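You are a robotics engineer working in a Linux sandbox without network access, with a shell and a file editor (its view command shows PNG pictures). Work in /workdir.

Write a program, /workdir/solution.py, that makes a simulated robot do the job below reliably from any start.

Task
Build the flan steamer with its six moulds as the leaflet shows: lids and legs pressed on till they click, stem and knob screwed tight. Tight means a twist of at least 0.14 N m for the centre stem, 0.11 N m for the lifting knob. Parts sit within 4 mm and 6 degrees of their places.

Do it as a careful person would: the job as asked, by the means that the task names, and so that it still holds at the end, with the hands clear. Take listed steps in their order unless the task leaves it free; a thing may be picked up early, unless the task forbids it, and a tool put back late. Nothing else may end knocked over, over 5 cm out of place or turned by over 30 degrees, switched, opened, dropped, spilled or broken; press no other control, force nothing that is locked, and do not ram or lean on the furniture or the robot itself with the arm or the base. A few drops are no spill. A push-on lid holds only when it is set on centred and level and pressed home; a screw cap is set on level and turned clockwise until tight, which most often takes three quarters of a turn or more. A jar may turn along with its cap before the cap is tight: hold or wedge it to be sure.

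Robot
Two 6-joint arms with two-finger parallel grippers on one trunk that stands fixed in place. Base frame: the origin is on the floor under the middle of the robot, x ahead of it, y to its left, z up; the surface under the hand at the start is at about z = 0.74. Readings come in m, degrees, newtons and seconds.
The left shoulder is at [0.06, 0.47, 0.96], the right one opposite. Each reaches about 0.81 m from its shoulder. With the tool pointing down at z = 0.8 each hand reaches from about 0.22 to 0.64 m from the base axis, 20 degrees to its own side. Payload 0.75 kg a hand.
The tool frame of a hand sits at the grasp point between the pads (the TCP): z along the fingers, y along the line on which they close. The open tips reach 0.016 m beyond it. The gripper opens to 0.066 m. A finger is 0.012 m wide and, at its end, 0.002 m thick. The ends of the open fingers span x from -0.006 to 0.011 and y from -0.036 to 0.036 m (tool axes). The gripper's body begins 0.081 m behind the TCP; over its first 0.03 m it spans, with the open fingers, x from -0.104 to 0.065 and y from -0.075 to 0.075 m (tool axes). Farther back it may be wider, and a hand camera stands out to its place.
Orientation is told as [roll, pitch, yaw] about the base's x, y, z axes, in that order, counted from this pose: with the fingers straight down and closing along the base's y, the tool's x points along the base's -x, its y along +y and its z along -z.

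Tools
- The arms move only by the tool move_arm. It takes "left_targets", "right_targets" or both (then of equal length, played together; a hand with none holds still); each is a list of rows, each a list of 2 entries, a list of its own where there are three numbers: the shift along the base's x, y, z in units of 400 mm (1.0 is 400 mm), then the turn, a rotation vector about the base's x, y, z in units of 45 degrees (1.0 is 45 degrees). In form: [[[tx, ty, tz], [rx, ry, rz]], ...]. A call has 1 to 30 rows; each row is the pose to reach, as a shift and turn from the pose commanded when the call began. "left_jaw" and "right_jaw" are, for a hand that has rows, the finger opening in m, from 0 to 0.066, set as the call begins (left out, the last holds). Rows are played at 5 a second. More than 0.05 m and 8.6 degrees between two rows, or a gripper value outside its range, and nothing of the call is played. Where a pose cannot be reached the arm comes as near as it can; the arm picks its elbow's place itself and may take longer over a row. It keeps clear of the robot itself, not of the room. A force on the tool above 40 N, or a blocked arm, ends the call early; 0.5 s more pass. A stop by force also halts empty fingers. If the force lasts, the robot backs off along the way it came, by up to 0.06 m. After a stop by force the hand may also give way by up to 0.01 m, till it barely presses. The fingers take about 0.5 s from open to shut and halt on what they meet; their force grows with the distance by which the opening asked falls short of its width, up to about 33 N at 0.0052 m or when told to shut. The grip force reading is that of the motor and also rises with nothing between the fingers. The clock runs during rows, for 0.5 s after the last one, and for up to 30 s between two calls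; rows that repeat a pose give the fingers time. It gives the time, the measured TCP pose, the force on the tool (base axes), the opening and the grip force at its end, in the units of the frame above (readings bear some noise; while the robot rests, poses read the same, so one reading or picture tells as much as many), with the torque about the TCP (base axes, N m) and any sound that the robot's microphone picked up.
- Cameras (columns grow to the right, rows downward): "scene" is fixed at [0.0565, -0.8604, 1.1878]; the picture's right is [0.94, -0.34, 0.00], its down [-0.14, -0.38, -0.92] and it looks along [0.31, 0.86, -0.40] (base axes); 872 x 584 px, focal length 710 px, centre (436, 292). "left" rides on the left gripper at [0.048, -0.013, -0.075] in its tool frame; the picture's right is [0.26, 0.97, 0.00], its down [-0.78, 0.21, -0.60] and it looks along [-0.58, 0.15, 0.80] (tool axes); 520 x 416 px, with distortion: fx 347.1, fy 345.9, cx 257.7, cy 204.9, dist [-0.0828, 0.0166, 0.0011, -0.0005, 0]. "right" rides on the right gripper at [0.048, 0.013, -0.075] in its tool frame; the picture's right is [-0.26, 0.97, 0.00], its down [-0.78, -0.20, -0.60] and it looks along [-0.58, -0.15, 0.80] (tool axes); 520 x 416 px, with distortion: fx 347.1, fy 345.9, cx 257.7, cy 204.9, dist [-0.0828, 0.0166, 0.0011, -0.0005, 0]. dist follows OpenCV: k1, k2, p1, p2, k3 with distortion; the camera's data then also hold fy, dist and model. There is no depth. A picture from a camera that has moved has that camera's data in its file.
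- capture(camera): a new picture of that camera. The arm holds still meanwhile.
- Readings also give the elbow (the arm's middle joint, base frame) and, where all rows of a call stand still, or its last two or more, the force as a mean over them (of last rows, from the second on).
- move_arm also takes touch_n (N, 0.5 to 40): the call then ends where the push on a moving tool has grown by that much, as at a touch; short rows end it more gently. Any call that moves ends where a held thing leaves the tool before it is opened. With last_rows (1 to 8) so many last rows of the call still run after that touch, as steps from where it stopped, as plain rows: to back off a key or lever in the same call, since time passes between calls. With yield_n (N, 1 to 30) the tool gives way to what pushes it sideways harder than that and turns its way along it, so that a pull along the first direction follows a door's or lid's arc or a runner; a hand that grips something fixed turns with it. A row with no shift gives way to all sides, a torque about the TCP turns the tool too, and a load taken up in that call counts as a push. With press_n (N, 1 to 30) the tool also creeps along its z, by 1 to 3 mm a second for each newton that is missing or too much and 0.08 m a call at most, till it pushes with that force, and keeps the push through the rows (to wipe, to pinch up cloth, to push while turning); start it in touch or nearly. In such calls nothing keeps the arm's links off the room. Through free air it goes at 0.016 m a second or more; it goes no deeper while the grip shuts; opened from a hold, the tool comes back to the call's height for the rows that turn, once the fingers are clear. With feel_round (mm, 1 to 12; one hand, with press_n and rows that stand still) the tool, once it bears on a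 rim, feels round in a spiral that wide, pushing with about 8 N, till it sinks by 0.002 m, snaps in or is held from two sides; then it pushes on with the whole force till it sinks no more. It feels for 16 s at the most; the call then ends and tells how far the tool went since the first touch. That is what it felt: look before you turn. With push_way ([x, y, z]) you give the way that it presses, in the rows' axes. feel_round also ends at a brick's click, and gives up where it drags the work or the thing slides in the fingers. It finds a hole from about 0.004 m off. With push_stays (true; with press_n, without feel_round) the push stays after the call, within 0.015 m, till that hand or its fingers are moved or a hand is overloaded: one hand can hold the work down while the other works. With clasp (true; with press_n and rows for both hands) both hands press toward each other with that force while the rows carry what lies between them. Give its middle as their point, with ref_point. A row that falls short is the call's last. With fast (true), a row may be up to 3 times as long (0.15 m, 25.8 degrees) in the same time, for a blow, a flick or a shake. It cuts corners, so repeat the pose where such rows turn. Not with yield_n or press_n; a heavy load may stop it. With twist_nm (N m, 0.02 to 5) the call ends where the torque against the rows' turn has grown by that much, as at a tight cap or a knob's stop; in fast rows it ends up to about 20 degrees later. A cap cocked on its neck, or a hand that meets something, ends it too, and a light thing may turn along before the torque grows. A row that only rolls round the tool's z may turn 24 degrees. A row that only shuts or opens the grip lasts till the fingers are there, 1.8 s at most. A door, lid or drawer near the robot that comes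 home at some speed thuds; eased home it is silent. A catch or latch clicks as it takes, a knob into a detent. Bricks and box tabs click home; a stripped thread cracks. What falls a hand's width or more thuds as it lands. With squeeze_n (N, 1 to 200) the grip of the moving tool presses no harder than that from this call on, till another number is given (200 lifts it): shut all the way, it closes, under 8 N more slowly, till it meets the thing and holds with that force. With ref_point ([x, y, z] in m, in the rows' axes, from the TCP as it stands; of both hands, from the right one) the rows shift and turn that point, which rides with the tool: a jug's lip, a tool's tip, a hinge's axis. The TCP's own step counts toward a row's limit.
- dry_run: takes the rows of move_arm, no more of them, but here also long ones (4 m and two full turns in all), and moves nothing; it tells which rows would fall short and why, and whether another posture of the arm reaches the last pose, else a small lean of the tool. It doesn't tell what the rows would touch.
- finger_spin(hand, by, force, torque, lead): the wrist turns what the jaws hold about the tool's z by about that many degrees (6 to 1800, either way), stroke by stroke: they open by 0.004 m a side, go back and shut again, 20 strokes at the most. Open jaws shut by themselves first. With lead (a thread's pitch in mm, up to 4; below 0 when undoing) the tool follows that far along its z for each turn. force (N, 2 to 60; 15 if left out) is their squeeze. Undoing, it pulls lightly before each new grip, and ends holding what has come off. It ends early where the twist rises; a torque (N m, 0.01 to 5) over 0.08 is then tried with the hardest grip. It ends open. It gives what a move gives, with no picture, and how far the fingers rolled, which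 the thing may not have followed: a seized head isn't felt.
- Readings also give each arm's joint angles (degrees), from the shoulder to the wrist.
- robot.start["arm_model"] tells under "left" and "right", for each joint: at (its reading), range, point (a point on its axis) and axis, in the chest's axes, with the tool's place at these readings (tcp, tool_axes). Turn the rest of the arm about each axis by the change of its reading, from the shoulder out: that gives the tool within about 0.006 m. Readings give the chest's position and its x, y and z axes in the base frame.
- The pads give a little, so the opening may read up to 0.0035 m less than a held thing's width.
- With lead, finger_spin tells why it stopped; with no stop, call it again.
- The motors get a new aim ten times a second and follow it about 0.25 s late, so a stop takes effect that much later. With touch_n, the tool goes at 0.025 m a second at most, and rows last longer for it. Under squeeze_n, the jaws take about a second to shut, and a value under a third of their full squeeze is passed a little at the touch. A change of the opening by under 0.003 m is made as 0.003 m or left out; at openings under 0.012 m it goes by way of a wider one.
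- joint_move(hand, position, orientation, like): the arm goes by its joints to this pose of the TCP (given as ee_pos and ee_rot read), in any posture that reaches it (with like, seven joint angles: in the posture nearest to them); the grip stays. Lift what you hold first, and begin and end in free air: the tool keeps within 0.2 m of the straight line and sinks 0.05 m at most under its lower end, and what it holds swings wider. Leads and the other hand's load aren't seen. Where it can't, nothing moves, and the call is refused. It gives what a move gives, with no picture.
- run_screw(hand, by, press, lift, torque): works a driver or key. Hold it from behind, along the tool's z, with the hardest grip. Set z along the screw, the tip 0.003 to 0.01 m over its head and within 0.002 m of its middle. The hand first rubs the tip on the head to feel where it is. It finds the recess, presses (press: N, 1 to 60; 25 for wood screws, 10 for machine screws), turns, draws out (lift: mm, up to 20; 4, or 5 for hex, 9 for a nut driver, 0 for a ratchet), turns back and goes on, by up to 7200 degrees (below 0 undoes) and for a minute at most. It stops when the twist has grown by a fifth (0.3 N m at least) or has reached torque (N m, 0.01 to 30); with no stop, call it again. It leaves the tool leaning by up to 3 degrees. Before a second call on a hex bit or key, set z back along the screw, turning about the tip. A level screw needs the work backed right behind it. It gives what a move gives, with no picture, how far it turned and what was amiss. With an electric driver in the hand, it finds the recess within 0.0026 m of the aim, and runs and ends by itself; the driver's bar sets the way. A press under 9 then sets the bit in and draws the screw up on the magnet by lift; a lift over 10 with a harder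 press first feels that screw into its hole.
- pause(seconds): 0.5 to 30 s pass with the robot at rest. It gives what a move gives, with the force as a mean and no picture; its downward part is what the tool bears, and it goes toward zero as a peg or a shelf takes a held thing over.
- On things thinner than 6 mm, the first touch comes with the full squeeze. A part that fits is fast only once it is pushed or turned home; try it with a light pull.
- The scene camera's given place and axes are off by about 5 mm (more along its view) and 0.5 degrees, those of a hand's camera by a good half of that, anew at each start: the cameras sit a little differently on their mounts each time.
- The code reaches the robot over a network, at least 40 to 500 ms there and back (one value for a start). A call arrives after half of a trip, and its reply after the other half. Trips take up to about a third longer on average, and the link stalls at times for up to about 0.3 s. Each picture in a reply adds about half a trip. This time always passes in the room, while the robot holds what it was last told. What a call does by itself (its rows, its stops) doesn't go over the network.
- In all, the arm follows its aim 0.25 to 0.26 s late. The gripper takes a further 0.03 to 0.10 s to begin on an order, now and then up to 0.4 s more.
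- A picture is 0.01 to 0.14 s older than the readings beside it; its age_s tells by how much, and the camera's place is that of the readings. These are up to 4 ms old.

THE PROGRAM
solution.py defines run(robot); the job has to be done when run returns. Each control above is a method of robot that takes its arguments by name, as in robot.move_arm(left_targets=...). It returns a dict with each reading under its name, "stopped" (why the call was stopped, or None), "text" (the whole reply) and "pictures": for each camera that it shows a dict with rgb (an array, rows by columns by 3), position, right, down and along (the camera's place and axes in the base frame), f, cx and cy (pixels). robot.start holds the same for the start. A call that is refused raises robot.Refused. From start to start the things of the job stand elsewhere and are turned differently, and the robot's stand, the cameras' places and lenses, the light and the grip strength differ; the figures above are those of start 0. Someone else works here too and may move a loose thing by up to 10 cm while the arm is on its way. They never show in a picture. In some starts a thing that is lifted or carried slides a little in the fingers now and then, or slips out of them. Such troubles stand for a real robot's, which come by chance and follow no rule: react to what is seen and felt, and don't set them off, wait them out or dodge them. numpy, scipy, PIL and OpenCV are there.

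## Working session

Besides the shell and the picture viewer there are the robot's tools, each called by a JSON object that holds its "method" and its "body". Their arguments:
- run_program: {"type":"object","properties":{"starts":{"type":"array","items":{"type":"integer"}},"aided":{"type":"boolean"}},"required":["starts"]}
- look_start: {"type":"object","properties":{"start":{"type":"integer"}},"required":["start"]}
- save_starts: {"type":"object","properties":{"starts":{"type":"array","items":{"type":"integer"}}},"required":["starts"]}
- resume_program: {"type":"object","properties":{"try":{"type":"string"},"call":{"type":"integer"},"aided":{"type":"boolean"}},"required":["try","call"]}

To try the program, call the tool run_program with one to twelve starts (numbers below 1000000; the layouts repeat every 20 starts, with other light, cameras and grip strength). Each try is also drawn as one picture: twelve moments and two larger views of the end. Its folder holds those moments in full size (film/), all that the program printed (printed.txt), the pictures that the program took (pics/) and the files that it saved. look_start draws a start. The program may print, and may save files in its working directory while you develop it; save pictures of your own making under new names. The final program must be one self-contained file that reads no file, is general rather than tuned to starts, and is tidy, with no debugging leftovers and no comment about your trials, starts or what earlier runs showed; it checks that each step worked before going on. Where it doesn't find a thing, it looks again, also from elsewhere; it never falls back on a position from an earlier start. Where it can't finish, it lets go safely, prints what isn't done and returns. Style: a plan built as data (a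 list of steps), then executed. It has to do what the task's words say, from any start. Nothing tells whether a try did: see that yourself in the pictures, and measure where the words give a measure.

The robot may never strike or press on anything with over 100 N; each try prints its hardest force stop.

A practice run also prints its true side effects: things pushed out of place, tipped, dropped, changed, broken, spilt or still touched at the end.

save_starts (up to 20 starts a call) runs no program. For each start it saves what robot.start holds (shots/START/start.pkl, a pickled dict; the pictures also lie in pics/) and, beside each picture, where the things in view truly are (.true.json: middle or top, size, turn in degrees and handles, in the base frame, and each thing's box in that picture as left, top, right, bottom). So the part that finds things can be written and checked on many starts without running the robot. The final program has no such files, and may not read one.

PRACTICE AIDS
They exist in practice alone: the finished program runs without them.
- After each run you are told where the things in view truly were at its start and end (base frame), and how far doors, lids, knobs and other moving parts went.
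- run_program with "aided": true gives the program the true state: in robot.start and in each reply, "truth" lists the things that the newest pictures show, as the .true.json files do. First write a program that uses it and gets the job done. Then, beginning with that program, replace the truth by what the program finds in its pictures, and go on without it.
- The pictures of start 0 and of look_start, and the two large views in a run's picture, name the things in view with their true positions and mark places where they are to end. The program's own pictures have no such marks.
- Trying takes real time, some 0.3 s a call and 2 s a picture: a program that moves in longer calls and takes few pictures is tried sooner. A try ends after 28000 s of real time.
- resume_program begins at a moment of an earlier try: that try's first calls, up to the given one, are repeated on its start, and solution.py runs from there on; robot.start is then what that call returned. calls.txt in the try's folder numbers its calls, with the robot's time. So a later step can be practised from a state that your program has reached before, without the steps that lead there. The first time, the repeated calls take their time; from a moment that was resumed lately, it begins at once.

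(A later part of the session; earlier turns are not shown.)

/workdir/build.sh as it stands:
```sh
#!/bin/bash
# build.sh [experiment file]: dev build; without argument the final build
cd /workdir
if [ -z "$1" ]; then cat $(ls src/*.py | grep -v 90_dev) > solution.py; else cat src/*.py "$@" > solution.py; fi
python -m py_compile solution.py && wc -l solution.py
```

```bash
cd /workdir; ./build.sh; awk 'length>120' solution.py | wc -l; cat src/70_job.py
```

```text
1950 solution.py
0


# ---------------------------------------------------------------- the work

# Poses of the left hand, mirrored for the right, that look over the table from above everything on it:
# x, y, z, yaw and lean.
SURVEY = [(0.30, 0.15, 0.98, 30, 0), (0.42, 0.22, 0.97, 75, 0), (0.40, 0.10, 0.96, 0, 0), (0.36, 0.12, 0.98, -70, 0),
          (0.28, 0.25, 1.0, 0, -10), (0.47, 0.36, 1.0, 0, 0), (0.46, 0.32, 1.0, -125, 0), (0.28, 0.45, 1.0, 0, -10)]
REST = SURVEY[-1]
SEEN = 0.55  # share of a part's outline that must lie on edges of the picture
SLIDE = np.array([3 * MM, 0.3 * MM, 4 * MM, 0.3 * DEG, 6 * DEG, 0])  # how far a part may move between the pads
NUDGES = MM * np.array([(0, 0, 0), (0, 0, 0), (1.8, 0, 0), (-1.8, 0, 0), (0, 1.5, 0), (0, -1.5, 0)])
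TOUCH = 6  # the least push, in N as read, that is more than the joints' friction
WRIST_FRICTION = 0.06
ATTEMPTS = 12


def stirring(pose, top, bottom, radius):
    """Poses that lower the fingertips from top to bottom over a pose while the wrist swings them in circles."""
    steps = np.arange(26) if radius else np.array([0, 3, 22, 25])
    heights = np.interp(steps, (0, 3, 22, 25), (top + 1.5, top - 1.2, top - 2.7, bottom)) * MM
    swings = np.interp(steps, (0, 2, 6, 10, 18, 22), (0, 0.5, 0.5, 1, 1, 0)) * radius * MM / HAND
    wrist = frame(apply(pose, (0, 0, -HAND)))
    return [wrist @ frame(height * UP, rot_exp(swing * rot_z(step * 45 * DEG)[:, 0])) @ inverse(wrist) @ pose
            for step, height, swing in zip(steps, heights, swings)]


def likely_slides(view, part):
    """The moves of a held part between the pads, far down and round, that best match a view."""
    tool, held, hold, found = part.parent.pose(), part.relative(), HOLDS[part.kind], []
    steps = MM * np.array([(x, 0, z) for x in np.arange(-6, 6.1, 1.2) for z in np.arange(-3, 3, 1.2)])
    for sunk in np.arange(0, part.shape.height - (hold.height - hold.depth) * MM, 6 * MM):
        for angle in np.arange(-21, 22, 3) * DEG:
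            move = PADS @ frame(rotation=rot_y(angle)) @ inverse(PADS) @ frame(-sunk * held[:3, 2])
            pose = tool @ move @ held
            points, tangents, weights = outline(view, part, pixels=5.0, pose=pose)
            if weights.sum() > 15:
                points = apply(pose, points) + (steps @ tool[:3, :3].T)[:, None]
                uv, normals = view.project_edges(points, tangents @ pose[:3, :3].T)
                scores = view.agreement(uv, normals, 3.0) @ balanced(weights, normals[0])
                found.append((scores.max(), shifted(move, steps[scores.argmax()])))
    return [move for _, move in sorted(found, key=lambda entry: -entry[0])[:4]]


def hand_pose(arm, x, y, z, yaw, lean):
    return frame((x, -SIDE[arm.hand] * y, z), tool_axes(SIDE[arm.hand] * yaw * DEG, lean * DEG))


class Slot:
    """A place for a part, on another part or on the table."""

    def __init__(self, carrier, local):
        self.carrier, self.local = carrier, local

    def pose(self):
        return self.carrier.pose() @ self.local if self.carrier else self.local

    def place(self):
        return self.pose()[:3, 3]


class Builder:
    def __init__(self, robot):
        self.belief = Belief()
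        self.arms = [Arm(robot, self.belief, hand) for hand in ("right", "left")]
        self.room = Room(self.belief)
        self.in_work = None
        self.attempt = 0

    # -------- moving about

    def nearer_arm(self, point):
        return min(self.arms, key=lambda arm: arm.distance(point))

    def use(self, arm):
        """Lets this arm work, with the other one out of the way."""
        if arm is not self.arm:
            self.travel(hand_pose(self.arm, *REST))
            self.arm = arm

    def travel(self, goal, opening=None):
        """Takes the hand to a pose, and sets its opening where that is safe."""
        arm = self.arm
        if opening is not None and opening < arm.width - 3 * MM:
            arm.set_jaw(opening, 1)
        arm.follow(Planner(self.room, arm, arm.load).route(goal, arm.width), rest=2)
        if opening is not None and opening > arm.width + 3 * MM:
            arm.set_jaw(opening, 1)

    def rise(self, by):
        arm = self.arm
        arm.go(Planner(self.room, arm).within_reach(shifted(arm.pose(), by * UP)), 0.01, free=False)

    # -------- seeing

    def sight(self, view, parts, sigmas, about=None, need=SEEN, tries=16):
        """Fits parts to a view, allowing that the first, which carries the others, has moved by sigmas.
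        Gives the share of their outline that matched, or None if they are not in view."""
        known = self.belief.snapshot()
        parts[0].loosen(sigmas, about)
        share = fit(view, parts, self.room.parts, need, tries)
        if share is None or share < need:
            self.belief.restore(known)
        return share

    def sight_steamer(self, view, without=None):
        """Follows the steamer, which slides on the table when it is touched."""
        parts = [part for part in self.room.steamer() if part is not without]
        for across, turn, tries in ((2, 1.5, 16), (7, 7, 80), (20, 25, 300)):
            share = self.sight(view, parts, spread(across, 0.3, 0.05, turn), tries=tries)
            if share is None or share >= SEEN:
                return share is not None
        return False

    def find_steamer(self):
        """Looks from high up for the steamer. It is a trouble if someone has moved it far."""
        arm, base, parts = self.arm, self.room.base, self.room.steamer()
        was = base.relative()
        self.rise(0.08)
        for pose in Planner(self.room, arm).viewpoints(base.place() + 0.05 * UP, 0.34)[:3]:
            self.travel(pose)
            view = arm.look()
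            if self.sight_steamer(view):
                return
            for shift in [np.zeros(3)] + [rot_z(turn) @ (0.07, 0, 0) for turn in TURNS[::3]]:
                base.put(None, shifted(was, shift), np.zeros(6))
                if (self.sight(view, parts, spread(20, 1.5, 0.2, 25), need=0.65, tries=200) or 0) >= 0.65:
                    raise Trouble("the steamer is not where it was")
            base.put(None, was, spread(1, 1, 0.1, 1))
        raise Trouble("the steamer was not found whole")

    def sight_load(self, view):
        """Follows the held part, which may have slid between the pads or been twisted in them."""
        part, pads = self.arm.load, self.arm.pose() @ PADS
        known, held = self.belief.snapshot(), part.local
        best = self.sight(view, [part], spread(0.1, 0.1, 0.1, 0.05), need=0.5) or 0
        guesses = [(np.eye(4), SLIDE, pads, 0.5, 150), (np.eye(4), part.doubt(2.5, 4, 4, 8), None, 0.63, 150)]
        if best < 0.5:
            guesses += [(move, spread(1, 1.5, 2, 0), pads, 0.55, 40) for move in likely_slides(view, part)]
        for move, sigmas, about, least, tries in guesses:
            if best < 0.57:
                fitted, need = (self.belief.snapshot(), part.local), max(least, best + 0.12)
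                self.belief.restore(known)
                part.local = move @ held
                if (share := self.sight(view, [part], sigmas, about, need, tries) or 0) >= need:
                    best = share
                else:
                    self.belief.restore(fitted[0])
                    part.local = fitted[1]

    def sight_loose(self, view, target):
        """Checks that a part and its neighbours are where they were."""
        for part in sorted(self.room.parts, key=lambda part: norm(part.place() - target.place())):
            tops, ways = apply(part.pose(), part.shape.discs[:, :3]), np.vstack([np.eye(3)[:2], -np.eye(3)[:2]])
            rim = (tops[:, None] + part.shape.discs[:, None, 3:] * ways).reshape(-1, 3)
            neighbour = (not part.rides_on(self.room.base) and norm(part.place() - target.place()) < 0.16
                         and view.shows(rim).mean() > 0.8)
            if part is target or neighbour:
                need = 0.4 if part.lies() else 0.5
                share = self.sight(view, [part], part.doubt(3, 0.3, 0.05, 4), need=need, tries=24)
                if (share or 0) < need if part is target else share is not None and share < 0.33:
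                    self.room.forget(part)
                    raise Trouble(f"a {part.kind} is not where it was")

    @contextlib.contextmanager
    def looking_back(self):
        """Work on earlier views sets the arms' readings back; this restores the present ones."""
        try:
            yield self.room
        finally:
            for arm in self.arms:
                arm.tool.read(arm.reading)

    def search(self, kind, spots):
        """Looks closely at one spot after the other, from several sides, till a lost part of the kind is found."""
        missing = len(self.room.lost)
        for spot in spots:
            tallest = max(part.shape.height for part in self.room.lost)
            spot = np.array([*spot[:2], TRAY_Z + 0.01 + 0.2 * tallest])
            self.use(self.nearer_arm(spot))
            poses, views = Planner(self.room, self.arm).viewpoints(spot, 0.25 + 0.5 * tallest)[:3], []
            for pose in poses:
                self.travel(pose, OPEN)
                views.append(self.arm.look())
                with self.looking_back() as room:
                    room.locate(kind, views, around(spot, 0.15))
                    if kind in RODS and kind in room.last_seen and len(views) == max(2, len(poses)):
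                        room.locate(kind, views, around(spot, 0.12), fallen=True)
                if len(self.room.lost) < missing:
                    return

    def table_spots(self, first):
        """Spots that together cover the table, nearest to a point first."""
        table = MAP[self.room.in_table > 0]
        low, high = table.min(0), table.max(0)
        return sorted((np.array([x, y, TRAY_Z]) for x in np.linspace(low[0] + 0.07, high[0], 3)
                       for y in np.linspace(low[1], high[1], 6)), key=lambda spot: norm(spot - first))

    def survey(self, step):
        """Looks over the table with both hands and finds everything on it."""
        views, higher = [], 0.012 * (self.attempt % 4) * UP
        for arm in self.arms:
            arm.take_aim()
            for yaw in (0, 30, -30):
                arm.go(hand_pose(arm, *REST[:3], yaw, REST[4]), 0.04, rest=2)
                if arm.find_camera():
                    break
        for arm in self.arms:
            for place in SURVEY:
                arm.go(shifted(hand_pose(arm, *place), higher), 0.04, rest=2)
                views.append(arm.look())
        with self.looking_back() as room:
            if room.base in room.lost:
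                room.read_table(views)
                room.calibrate(views)
            room.read_table(views)
            hints = {kind: room.locate(kind, views, room.in_table > -0.2) for kind in COUNTS}
        for part in list(room.lost):
            self.search(part.kind, hints[part.kind])
        room.pins = [part.place() for part in room.loose("leg") + room.loose("stem")]

    # -------- handling a part

    def close_on(self, hold):
        self.arm.set_jaw(0)
        if abs(self.arm.width - hold.width * MM) > 3.5 * MM:
            raise Trouble("the fingers did not close on the part")

    def take(self, part, grip):
        arm, hold = self.arm, HOLDS[part.kind]
        self.in_work = part
        self.travel(shifted(part.pose() @ grip, HOVER * UP), hold.opening * MM)
        self.sight_loose(arm.look(), part)
        arm.go(part.pose() @ grip, 0.012, rest=2)
        if (self.sight(arm.look(), [part], part.doubt(0.7, 0.2, 0.05, 1), need=0.45) or 0) < 0.3:
            raise Trouble(f"a {part.kind} is not between the fingers")
        arm.settle(part.pose() @ grip, np.zeros(3), 1.0 * MM)
        self.close_on(hold)
        held = inverse(arm.pose()) @ part.pose()
        held[1, 3] -= apply(held, hold.height * MM * UP)[1]
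        part.put(arm.tool, held, part.doubt(0.6, 0.5, 0.4, 1))
        if part.lies():
            part.loosen(SLIDE, arm.pose() @ PADS)
        arm.load = part
        self.slide_nearer(part)
        self.rise(0.025)

    def slide_nearer(self, part):
        """Slides a gripped part toward the arm, as far as there is room, while it is too heavy to lift out there."""
        arm, room = self.arm, self.room
        free = room.free_for(part, 5 * MM) & (room.in_table > 0.03)
        level = shifted(arm.pose(), -8 * MM * UP)
        while arm.burden(arm.tool.q, part)[1] > HEAVY and (allowed := free & around(part.place(), 0.025)).any():
            step = (room.best_spot(allowed, arm.distance(MAP))[:3, 3] - part.place()) * (1, 1, 0)
            if arm.distance(part.place() + step) > arm.distance(part.place()) - 6 * MM:
                break
            level = shifted(level, step)
            arm.go(level, 2.5 * MM, free=False)

    def let_go(self, carrier, local, sigmas):
        arm, part = self.arm, self.arm.load
        arm.bear_down(0)
        arm.load = None
        arm.set_jaw(HOLDS[part.kind].opening * MM)
        part.put(carrier, local, sigmas)

    def turn_for(self, place):
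        return Planner(self.room, self.arm, self.arm.load, lenient=True).best_turn(place)

    def set_down(self, spot):
        """Puts the held part on a free spot."""
        arm, part, turn = self.arm, self.arm.load, self.turn_for(spot)
        self.travel(shifted(spot @ turn @ inverse(part.relative()), 0.025 * UP))
        self.sight_load(arm.look())
        arm.go(shifted(spot @ turn @ inverse(part.relative()), -3 * MM * UP), 0.005, rest=2, free=False)
        self.let_go(None, frame((*part.place()[:2], spot[2, 3]), (spot @ turn)[:3, :3]), part.doubt(1, 0.3, 0.1, 1))
        self.rise(0.035)
        self.sight_loose(arm.look(), part)

    def handy_spot(self, arm, part):
        """A free spot for a part, well within an arm's reach."""
        room, radius = self.room, part.shape.radius
        allowed = room.free_for(part, 0.025) & (room.in_table > radius) & ~around(room.base.place(), 0.13 + radius)
        return room.best_spot(allowed, np.abs(arm.distance(MAP) - 0.42) + 0.2 * norm(MAP - part.place())
                              - 2 * np.minimum(room.gaps(part) - radius, 0.06)
                              - 2 * np.minimum(room.flat(), part.shape.height / 2))

    def put_aside(self):
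        """Sets the held part down on a handy spot, upright or lying as it is held."""
        part = self.arm.load
        rest = lying(part.shape, bearing(part.pose()[:, 2])) if part.lies() else np.eye(4)
        self.set_down(self.handy_spot(self.arm, part) @ rest)

    def choices(self, kind):
        """Loose parts of a kind with an arm to take them, best first: the nearer arm, then the part last handled,
        then the side that has more of them, then the nearest."""
        if not self.room.loose(kind):
            self.search(kind, self.table_spots(self.room.last_seen.get(kind, self.room.base.place())))
        parts = self.room.loose(kind)
< truncated lines 303-310 >
...                 arm.distance(part.place()))

        return sorted(itertools.product(parts, self.arms), key=rank)

    def places_for(self, part, planner, slots):
        """Where an arm may take a part, best first: the slots, else a handier spot. It begins with the slot on its
        own side if the other arm has such parts too, else with the farthest.
        A lying rod is first stood up, or else laid down so that it can be."""
        arm = planner.arm
        if part.lies():
            spot = self.handy_spot(arm, part)
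            yield Slot(None, spot)
            for turn in (50, -50, 20, -20, 80, -80, 110, -110, 0):
                laid = spot @ lying(part.shape, bearing(arm.shoulder - spot[:3, 3]) + turn * DEG)
                if planner.best_grip(part, laid, spot) is not None:
                    yield Slot(None, laid)
        else:
            shared = any(self.nearer_arm(other.place()) is not arm for other in self.room.loose(part.kind))
            yield from sorted(slots, key=lambda slot: SIDE[arm.hand] * slot.place()[1] if shared
                              else -arm.distance(slot.place()))
            with contextlib.suppress(Trouble):
                if part.kind != "stem" and norm((spot := self.handy_spot(arm, part))[:3, 3] - part.place()) > 0.03:
                    yield Slot(None, spot)

    def next_move(self, kind, slots):
        """An arm, a part, a grip, and the place that the grip suits."""
        for lenient in (False, True):
            for part, arm in self.choices(kind):
                planner = Planner(self.room, arm, part, lenient)
                for place in self.places_for(part, planner, slots):
                    if (grip := planner.best_grip(part, part.pose(), place.pose())) is not None:
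                        return arm, part, grip, place
        raise Trouble(f"there is no way to take a {kind} to its place")

    def fetch(self, kind, slots):
        """Takes up a part of the kind with a grip that suits one of the slots, which it gives."""
        for _ in range(3 + COUNTS[kind]):
            arm, part, grip, place = self.next_move(kind, slots)
            self.use(arm)
            self.take(part, grip)
            if place in slots:
                return place
            self.set_down(place.pose())
        raise Trouble(f"no {kind} can be taken to its place")

    def insert(self, slot):
        """Brings the held part into its place, by sight, and feels and sees that it went in."""
        arm, part = self.arm, self.arm.load
        hold, planner = HOLDS[part.kind], Planner(self.room, arm, part, lenient=True)

        def goal(height, nudge=np.zeros(3)):
            pose = shifted(slot.pose(), height * MM * UP) @ inverse(part.relative())
            return shifted(pose, rot_z(bearing(pose[:3, 0])) @ nudge)

        def look():
            view = arm.look()
            self.sight_load(view)
            return self.sight_steamer(view)

        def approach():
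            self.travel(planner.within_reach(goal(hold.entries[0] + 22)))
            arm.take_aim()
            return look()

        def hover(entry):
            if planner.strain(goal(entry + 4)) == np.inf:
                raise Trouble(f"the {part.kind} has turned too far in the fingers")
            arm.go(goal(entry + 4), 0.008, free=False)
            return look()

        def height():
            return ((part.place() - slot.place())[2] + tilt(part.pose()) * part.shape.radius) / MM

        if not approach() and not hover(hold.entries[0]):
            self.find_steamer()
            approach()
        for entry in hold.entries:
            depth = max(entry - 6, hold.rest - 1.5)
            inside = (entry + max(depth, hold.rest)) / 2
            for nudge in NUDGES:
                hover(entry)
                tip = part.relative()[:3, 3]
                arm.settle(goal(entry + 3, nudge), tip, 0.7 * MM, entry == hold.entries[0])
                arm.sink(stirring(goal(0, nudge), entry, depth, hold.stir), tip)
                if height() > inside and arm.push < TOUCH and not arm.clicks:
                    arm.sink(stirring(goal(-min(height() - depth, 5), nudge), entry, depth, hold.stir), tip)
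                look()
                if arm.clicks or height() < inside and norm((part.place() - slot.place())[:2]) < 3.5 * MM:
                    break
            else:
                raise Trouble(f"the {part.kind} does not go in")
        if depth > hold.rest:
            arm.go(goal(hold.rest - 1.5), 0.003, rest=2, free=False)

    def press(self, most):
        """Pushes down harder and harder till there is a click, and keeps the hand from drifting aside."""
        arm, start, pull = self.arm, self.arm.reading, np.zeros(3)
        for force in range(6, 48, 3):
            drift = (arm.reading - start)[:3, 3]
            pull = pull - 0.4 * drift * (1, 1, 0)
            enough = arm.clicks or arm.push > most or drift[2] < -10 * MM
            if enough or not arm.bear_down(force, 2, shifted(start, pull)):
                break
        arm.bear_down(0, 4)

    def press_pin(self, leg):
        """Pushes a leg with the fingertips on its shoulder, as it would slide through a grip on its side."""
        arm, hold = self.arm, HOLDS["pin"]
        axes = inverse(leg.pose())[:3, :3] @ arm.pose()[:3, :3]
        turn = bearing(axes[:, 1]) - np.pi / 2
        grip = grip_pose(hold, turn, np.arcsin(axes[:, 2] @ rot_z(turn)[:, 0]))
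        arm.go(leg.pose() @ grip, 0.008)
        self.sight_steamer(arm.look())
        arm.settle(leg.pose() @ grip, np.zeros(3), 0.8 * MM)
        self.close_on(hold)
        self.press(hold.press)
        arm.set_jaw(hold.opening * MM)
        if not arm.clicks:
            raise Trouble("the leg did not click")

    def check_seated(self, part, local):
        """Looks whether a part that was let go sits in its place."""
        view = self.arm.look()
        self.sight_steamer(view, part)
        for sigmas in (np.zeros(6), part.doubt(4, 4, 6, 4)):
            if (self.sight(view, [part], sigmas, need=0.5, tries=60) or 0) >= 0.5:
                off = inverse(local) @ part.relative()
                if norm(off[:2, 3]) < 2.5 * MM and abs(off[2, 3]) < 2.5 * MM and tilt(off) < 4 * DEG:
                    return
                break
        raise Trouble(f"the {part.kind} does not sit in its place")

    # -------- the kinds of step

    def set_up(self, step):
        """Stands the base where both arms can work on it."""
        room = self.room
        right, left = (arm.distance(MAP) for arm in self.arms)
        allowed = ((room.in_table > 0.05) & (room.in_tray < -0.087) & (room.gaps(room.base) > 0.09)
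                   & (MAP[..., 0] > STAND_EDGE[0] + 0.135))
        too_far = np.maximum(np.minimum(left, right) - 0.55, 0)
        spot = room.best_spot(allowed, np.maximum(right + 0.03, left) + 3 * too_far)
        if not self.arm.load:
            self.fetch("base", [Slot(None, spot)])
        self.set_down(spot)
        self.in_work = None

    def open_slots(self, step):
        steamer = self.room.steamer()
        slots = [Slot(carrier, frame(np.multiply(place, MM))) for carrier in steamer if carrier.kind == step.carrier
                 for place in step.places]
        return [slot for slot in slots
                if not any(part.kind == step.kind and norm(part.place() - slot.place()) < 0.012 for part in steamer)]

    def put_on(self, step):
        """Fills the step's places; a part that is to click is pressed home."""
        hold = HOLDS[step.kind]
        while slots := self.open_slots(step):
            slot = slots[0] if self.arm.load else self.fetch(step.kind, slots)
            arm, part = self.arm, self.arm.load
            slot = Slot(slot.carrier, slot.local @ self.turn_for(slot.pose()))
            arm.clicks = 0
            try:
                self.insert(slot)
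                if step.click:
                    self.press(hold.press)
            except Trouble:
                if not (step.click and arm.clicks):
                    raise
            if step.click and not arm.clicks and part.kind != "leg":
                raise Trouble(f"the {part.kind} did not click")
            local = slot.local if step.click else shifted(slot.local, hold.rest * MM * UP)
            self.let_go(slot.carrier, local, part.doubt(0.6, 0.7, 0.4, 1))
            if step.click and not arm.clicks:
                self.press_pin(part)
            self.rise(0.035)
            if not step.click:
                self.check_seated(part, local)
            self.in_work = None

    def creep(self, need):
        """Turns on in small steps; tells whether the twist rose well over what is needed."""
        arm, twists_felt = self.arm, [0, 0]
        arm.bear_down(9)
        while arm.tool.q[5] < 167 * DEG and len(twists_felt) < 48 and max(twists_felt) < 2 * need:
            arm.roll(2 * DEG, 2 * DEG, 2)
            twists_felt.append(arm.twist - WRIST_FRICTION)
        return max(twists_felt) >= 2 * need or len(twists_felt) >= 48 and sorted(twists_felt)[-3] > 1.4 * need

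    def tighten(self, step):
        """Screws a part down, stroke by stroke, bearing on it so that the steamer does not turn along."""
        part, hold = next(part for part in self.room.steamer() if part.kind == step.kind), HOLDS[step.kind]

        def upright(arm):
            """The grip from straight above that leaves the wrist the longest stroke."""
            stand = frame(part.place(), rot_z(bearing(part.pose()[:, 0])))
            poses = [stand @ grip_pose(hold, turn, 0, 0) for turn in TURNS[::3]]
            return min(poses, key=lambda pose: abs(arm.tool.reading_for(pose)[5] + 140 * DEG))

        self.use(max(self.arms, key=lambda arm: min(arm.tool.reading_for(upright(arm))[2], 40 * DEG)))
        arm = self.arm
        self.travel(Planner(self.room, arm).within_reach(shifted(upright(arm), 0.04 * UP)), hold.opening * MM)
        for stroke in range(12):
            view = arm.look()
            if not self.sight_steamer(view, part) and stroke == 0:
                self.find_steamer()
                raise Trouble("the steamer was not seen under the hand")
            self.sight(view, [part], part.doubt(0.4, 0.7, 0.3, 6), need=0.5)
            arm.roll(arm.tool.reading_for(upright(arm))[5] - arm.tool.q[5] + 1e-6, 20 * DEG)
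            arm.settle(upright(arm), np.zeros(3), 0.7 * MM)
            self.close_on(hold)
            arm.bear_down(9)
            start = arm.tool.q[5]
            tight = not arm.roll(160 * DEG - start, 11 * DEG, twist_nm=0.1) and self.creep(step.twist)
            if tight and part.relative()[2, 3] > (step.places[0][2] + 0.75 * hold.rest) * MM:
                print(f"The {part.kind} jams above its place and is turned back.")
                arm.roll(-160 * DEG - arm.tool.q[5], 11 * DEG)
                tight = False
            part.local = part.local @ frame(rotation=rot_z(start - arm.tool.q[5]))
            part.put(part.parent, part.relative(), part.doubt(0.4, 0.8, 0.3, 3))
            arm.bear_down(0)
            arm.set_jaw(hold.opening * MM)
            if tight:
                self.rise(0.04)
                return
        raise Trouble(f"the {part.kind} does not get tight")

    def inspect(self, step):
        """Looks from several sides whether every part is still in its place."""
        shares = {}
        for pose in Planner(self.room, self.arm).viewpoints(self.room.base.place() + 0.09 * UP, 0.3)[:3]:
            self.travel(pose, OPEN)
            view = self.arm.look()
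            self.sight_steamer(view)
            for part in self.room.steamer():
                if (share := self.sight(view, [part], np.zeros(6), need=1)) is not None:
                    shares[part] = max(share, shares.get(part, 0))
        if missing := [part.kind for part, share in shares.items() if share < 0.25]:
            raise DeadEnd(f"not in place any more: {', '.join(missing)}")

    # -------- when something goes wrong

    def recover(self):
        """Frees the hand, so that the part in work is taken anew, and finds what has just been lost."""
        arm, part = self.arm, self.in_work
        if arm.has_dropped():
            self.room.forget(part)
            arm.load = None
        elif part and isinstance(part.parent, Part):
            part.put(None, part.pose(), part.doubt(2, 1, 1, 2))
        if not arm.load:
            arm.set_jaw(arm.width + 0.016)
        self.rise(0.03)
        if arm.load and part.kind != "base" and (part.kind != "stem" or self.attempt % 2):
            self.put_aside()
        for part in list(self.room.lost):
            if part.kind in self.room.last_seen and not arm.load:
                self.search(part.kind, [self.room.last_seen[part.kind]])

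    def carry_out(self, step):
        for self.attempt in range(ATTEMPTS):
            try:
                return getattr(self, step.action)(step)
            except Trouble as trouble:
                print(f"{step.action} {step.kind}: {trouble}")
            for _ in range(2):
                with contextlib.suppress(Trouble):
                    self.recover()
                    break
        raise DeadEnd(f"{ATTEMPTS} attempts failed")

    def stand_back(self):
        """Sets down whatever is held and takes the hand clear."""
        with contextlib.suppress(Trouble):
            if self.arm.load:
                self.put_aside()
        with contextlib.suppress(Trouble):
            self.travel(hand_pose(self.arm, *REST))


# ---------------------------------------------------------------- the job, as the leaflet shows it

class Step(NamedTuple):
    action: str  # the method of Builder that does it
    kind: str
    carrier: str = None  # the kind of part that it goes on
    places: list = ()  # its places on each such part, in mm
    click: bool = False
    twist: float = 0.0  # in N m


PLAN = [
    Step("survey", "parts"),
    Step("set_up", "base"),
    Step("put_on", "mould", "base", [seat + 13.6 * UP for seat in SEATS]),
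    Step("put_on", "lid", "mould", [36 * UP], click=True),
    Step("put_on", "leg", "base", [peg + 13 * UP for peg in PEGS], click=True),
    Step("put_on", "shelf", "base", [81 * UP]),
    Step("put_on", "stem", "base", [14.4 * UP]),
    Step("tighten", "stem", "base", [14.4 * UP], twist=0.14),
    Step("put_on", "mould", "shelf", [seat + 3.6 * UP for seat in SEATS]),
    Step("put_on", "lid", "mould", [36 * UP], click=True),
    Step("put_on", "knob", "stem", [147 * UP]),
    Step("tighten", "knob", "stem", [147 * UP], twist=0.11),
    Step("inspect", "steamer"),
]


def run(robot):
    builder, to_do = Builder(robot), list(PLAN)
    try:
        while to_do:
            builder.carry_out(to_do[0])
            to_do.pop(0)
        print("The steamer is built.")
    except Exception as reason:
        print(f"Stopped: {reason}. Not done:", ", ".join(f"{step.action} {step.kind}" for step in to_do))
    finally:
        builder.stand_back()
```

```bash
cd /workdir; mkdir -p old/v59 && cp src/*.py solution.py old/v59/
```

```text
(no output)
```

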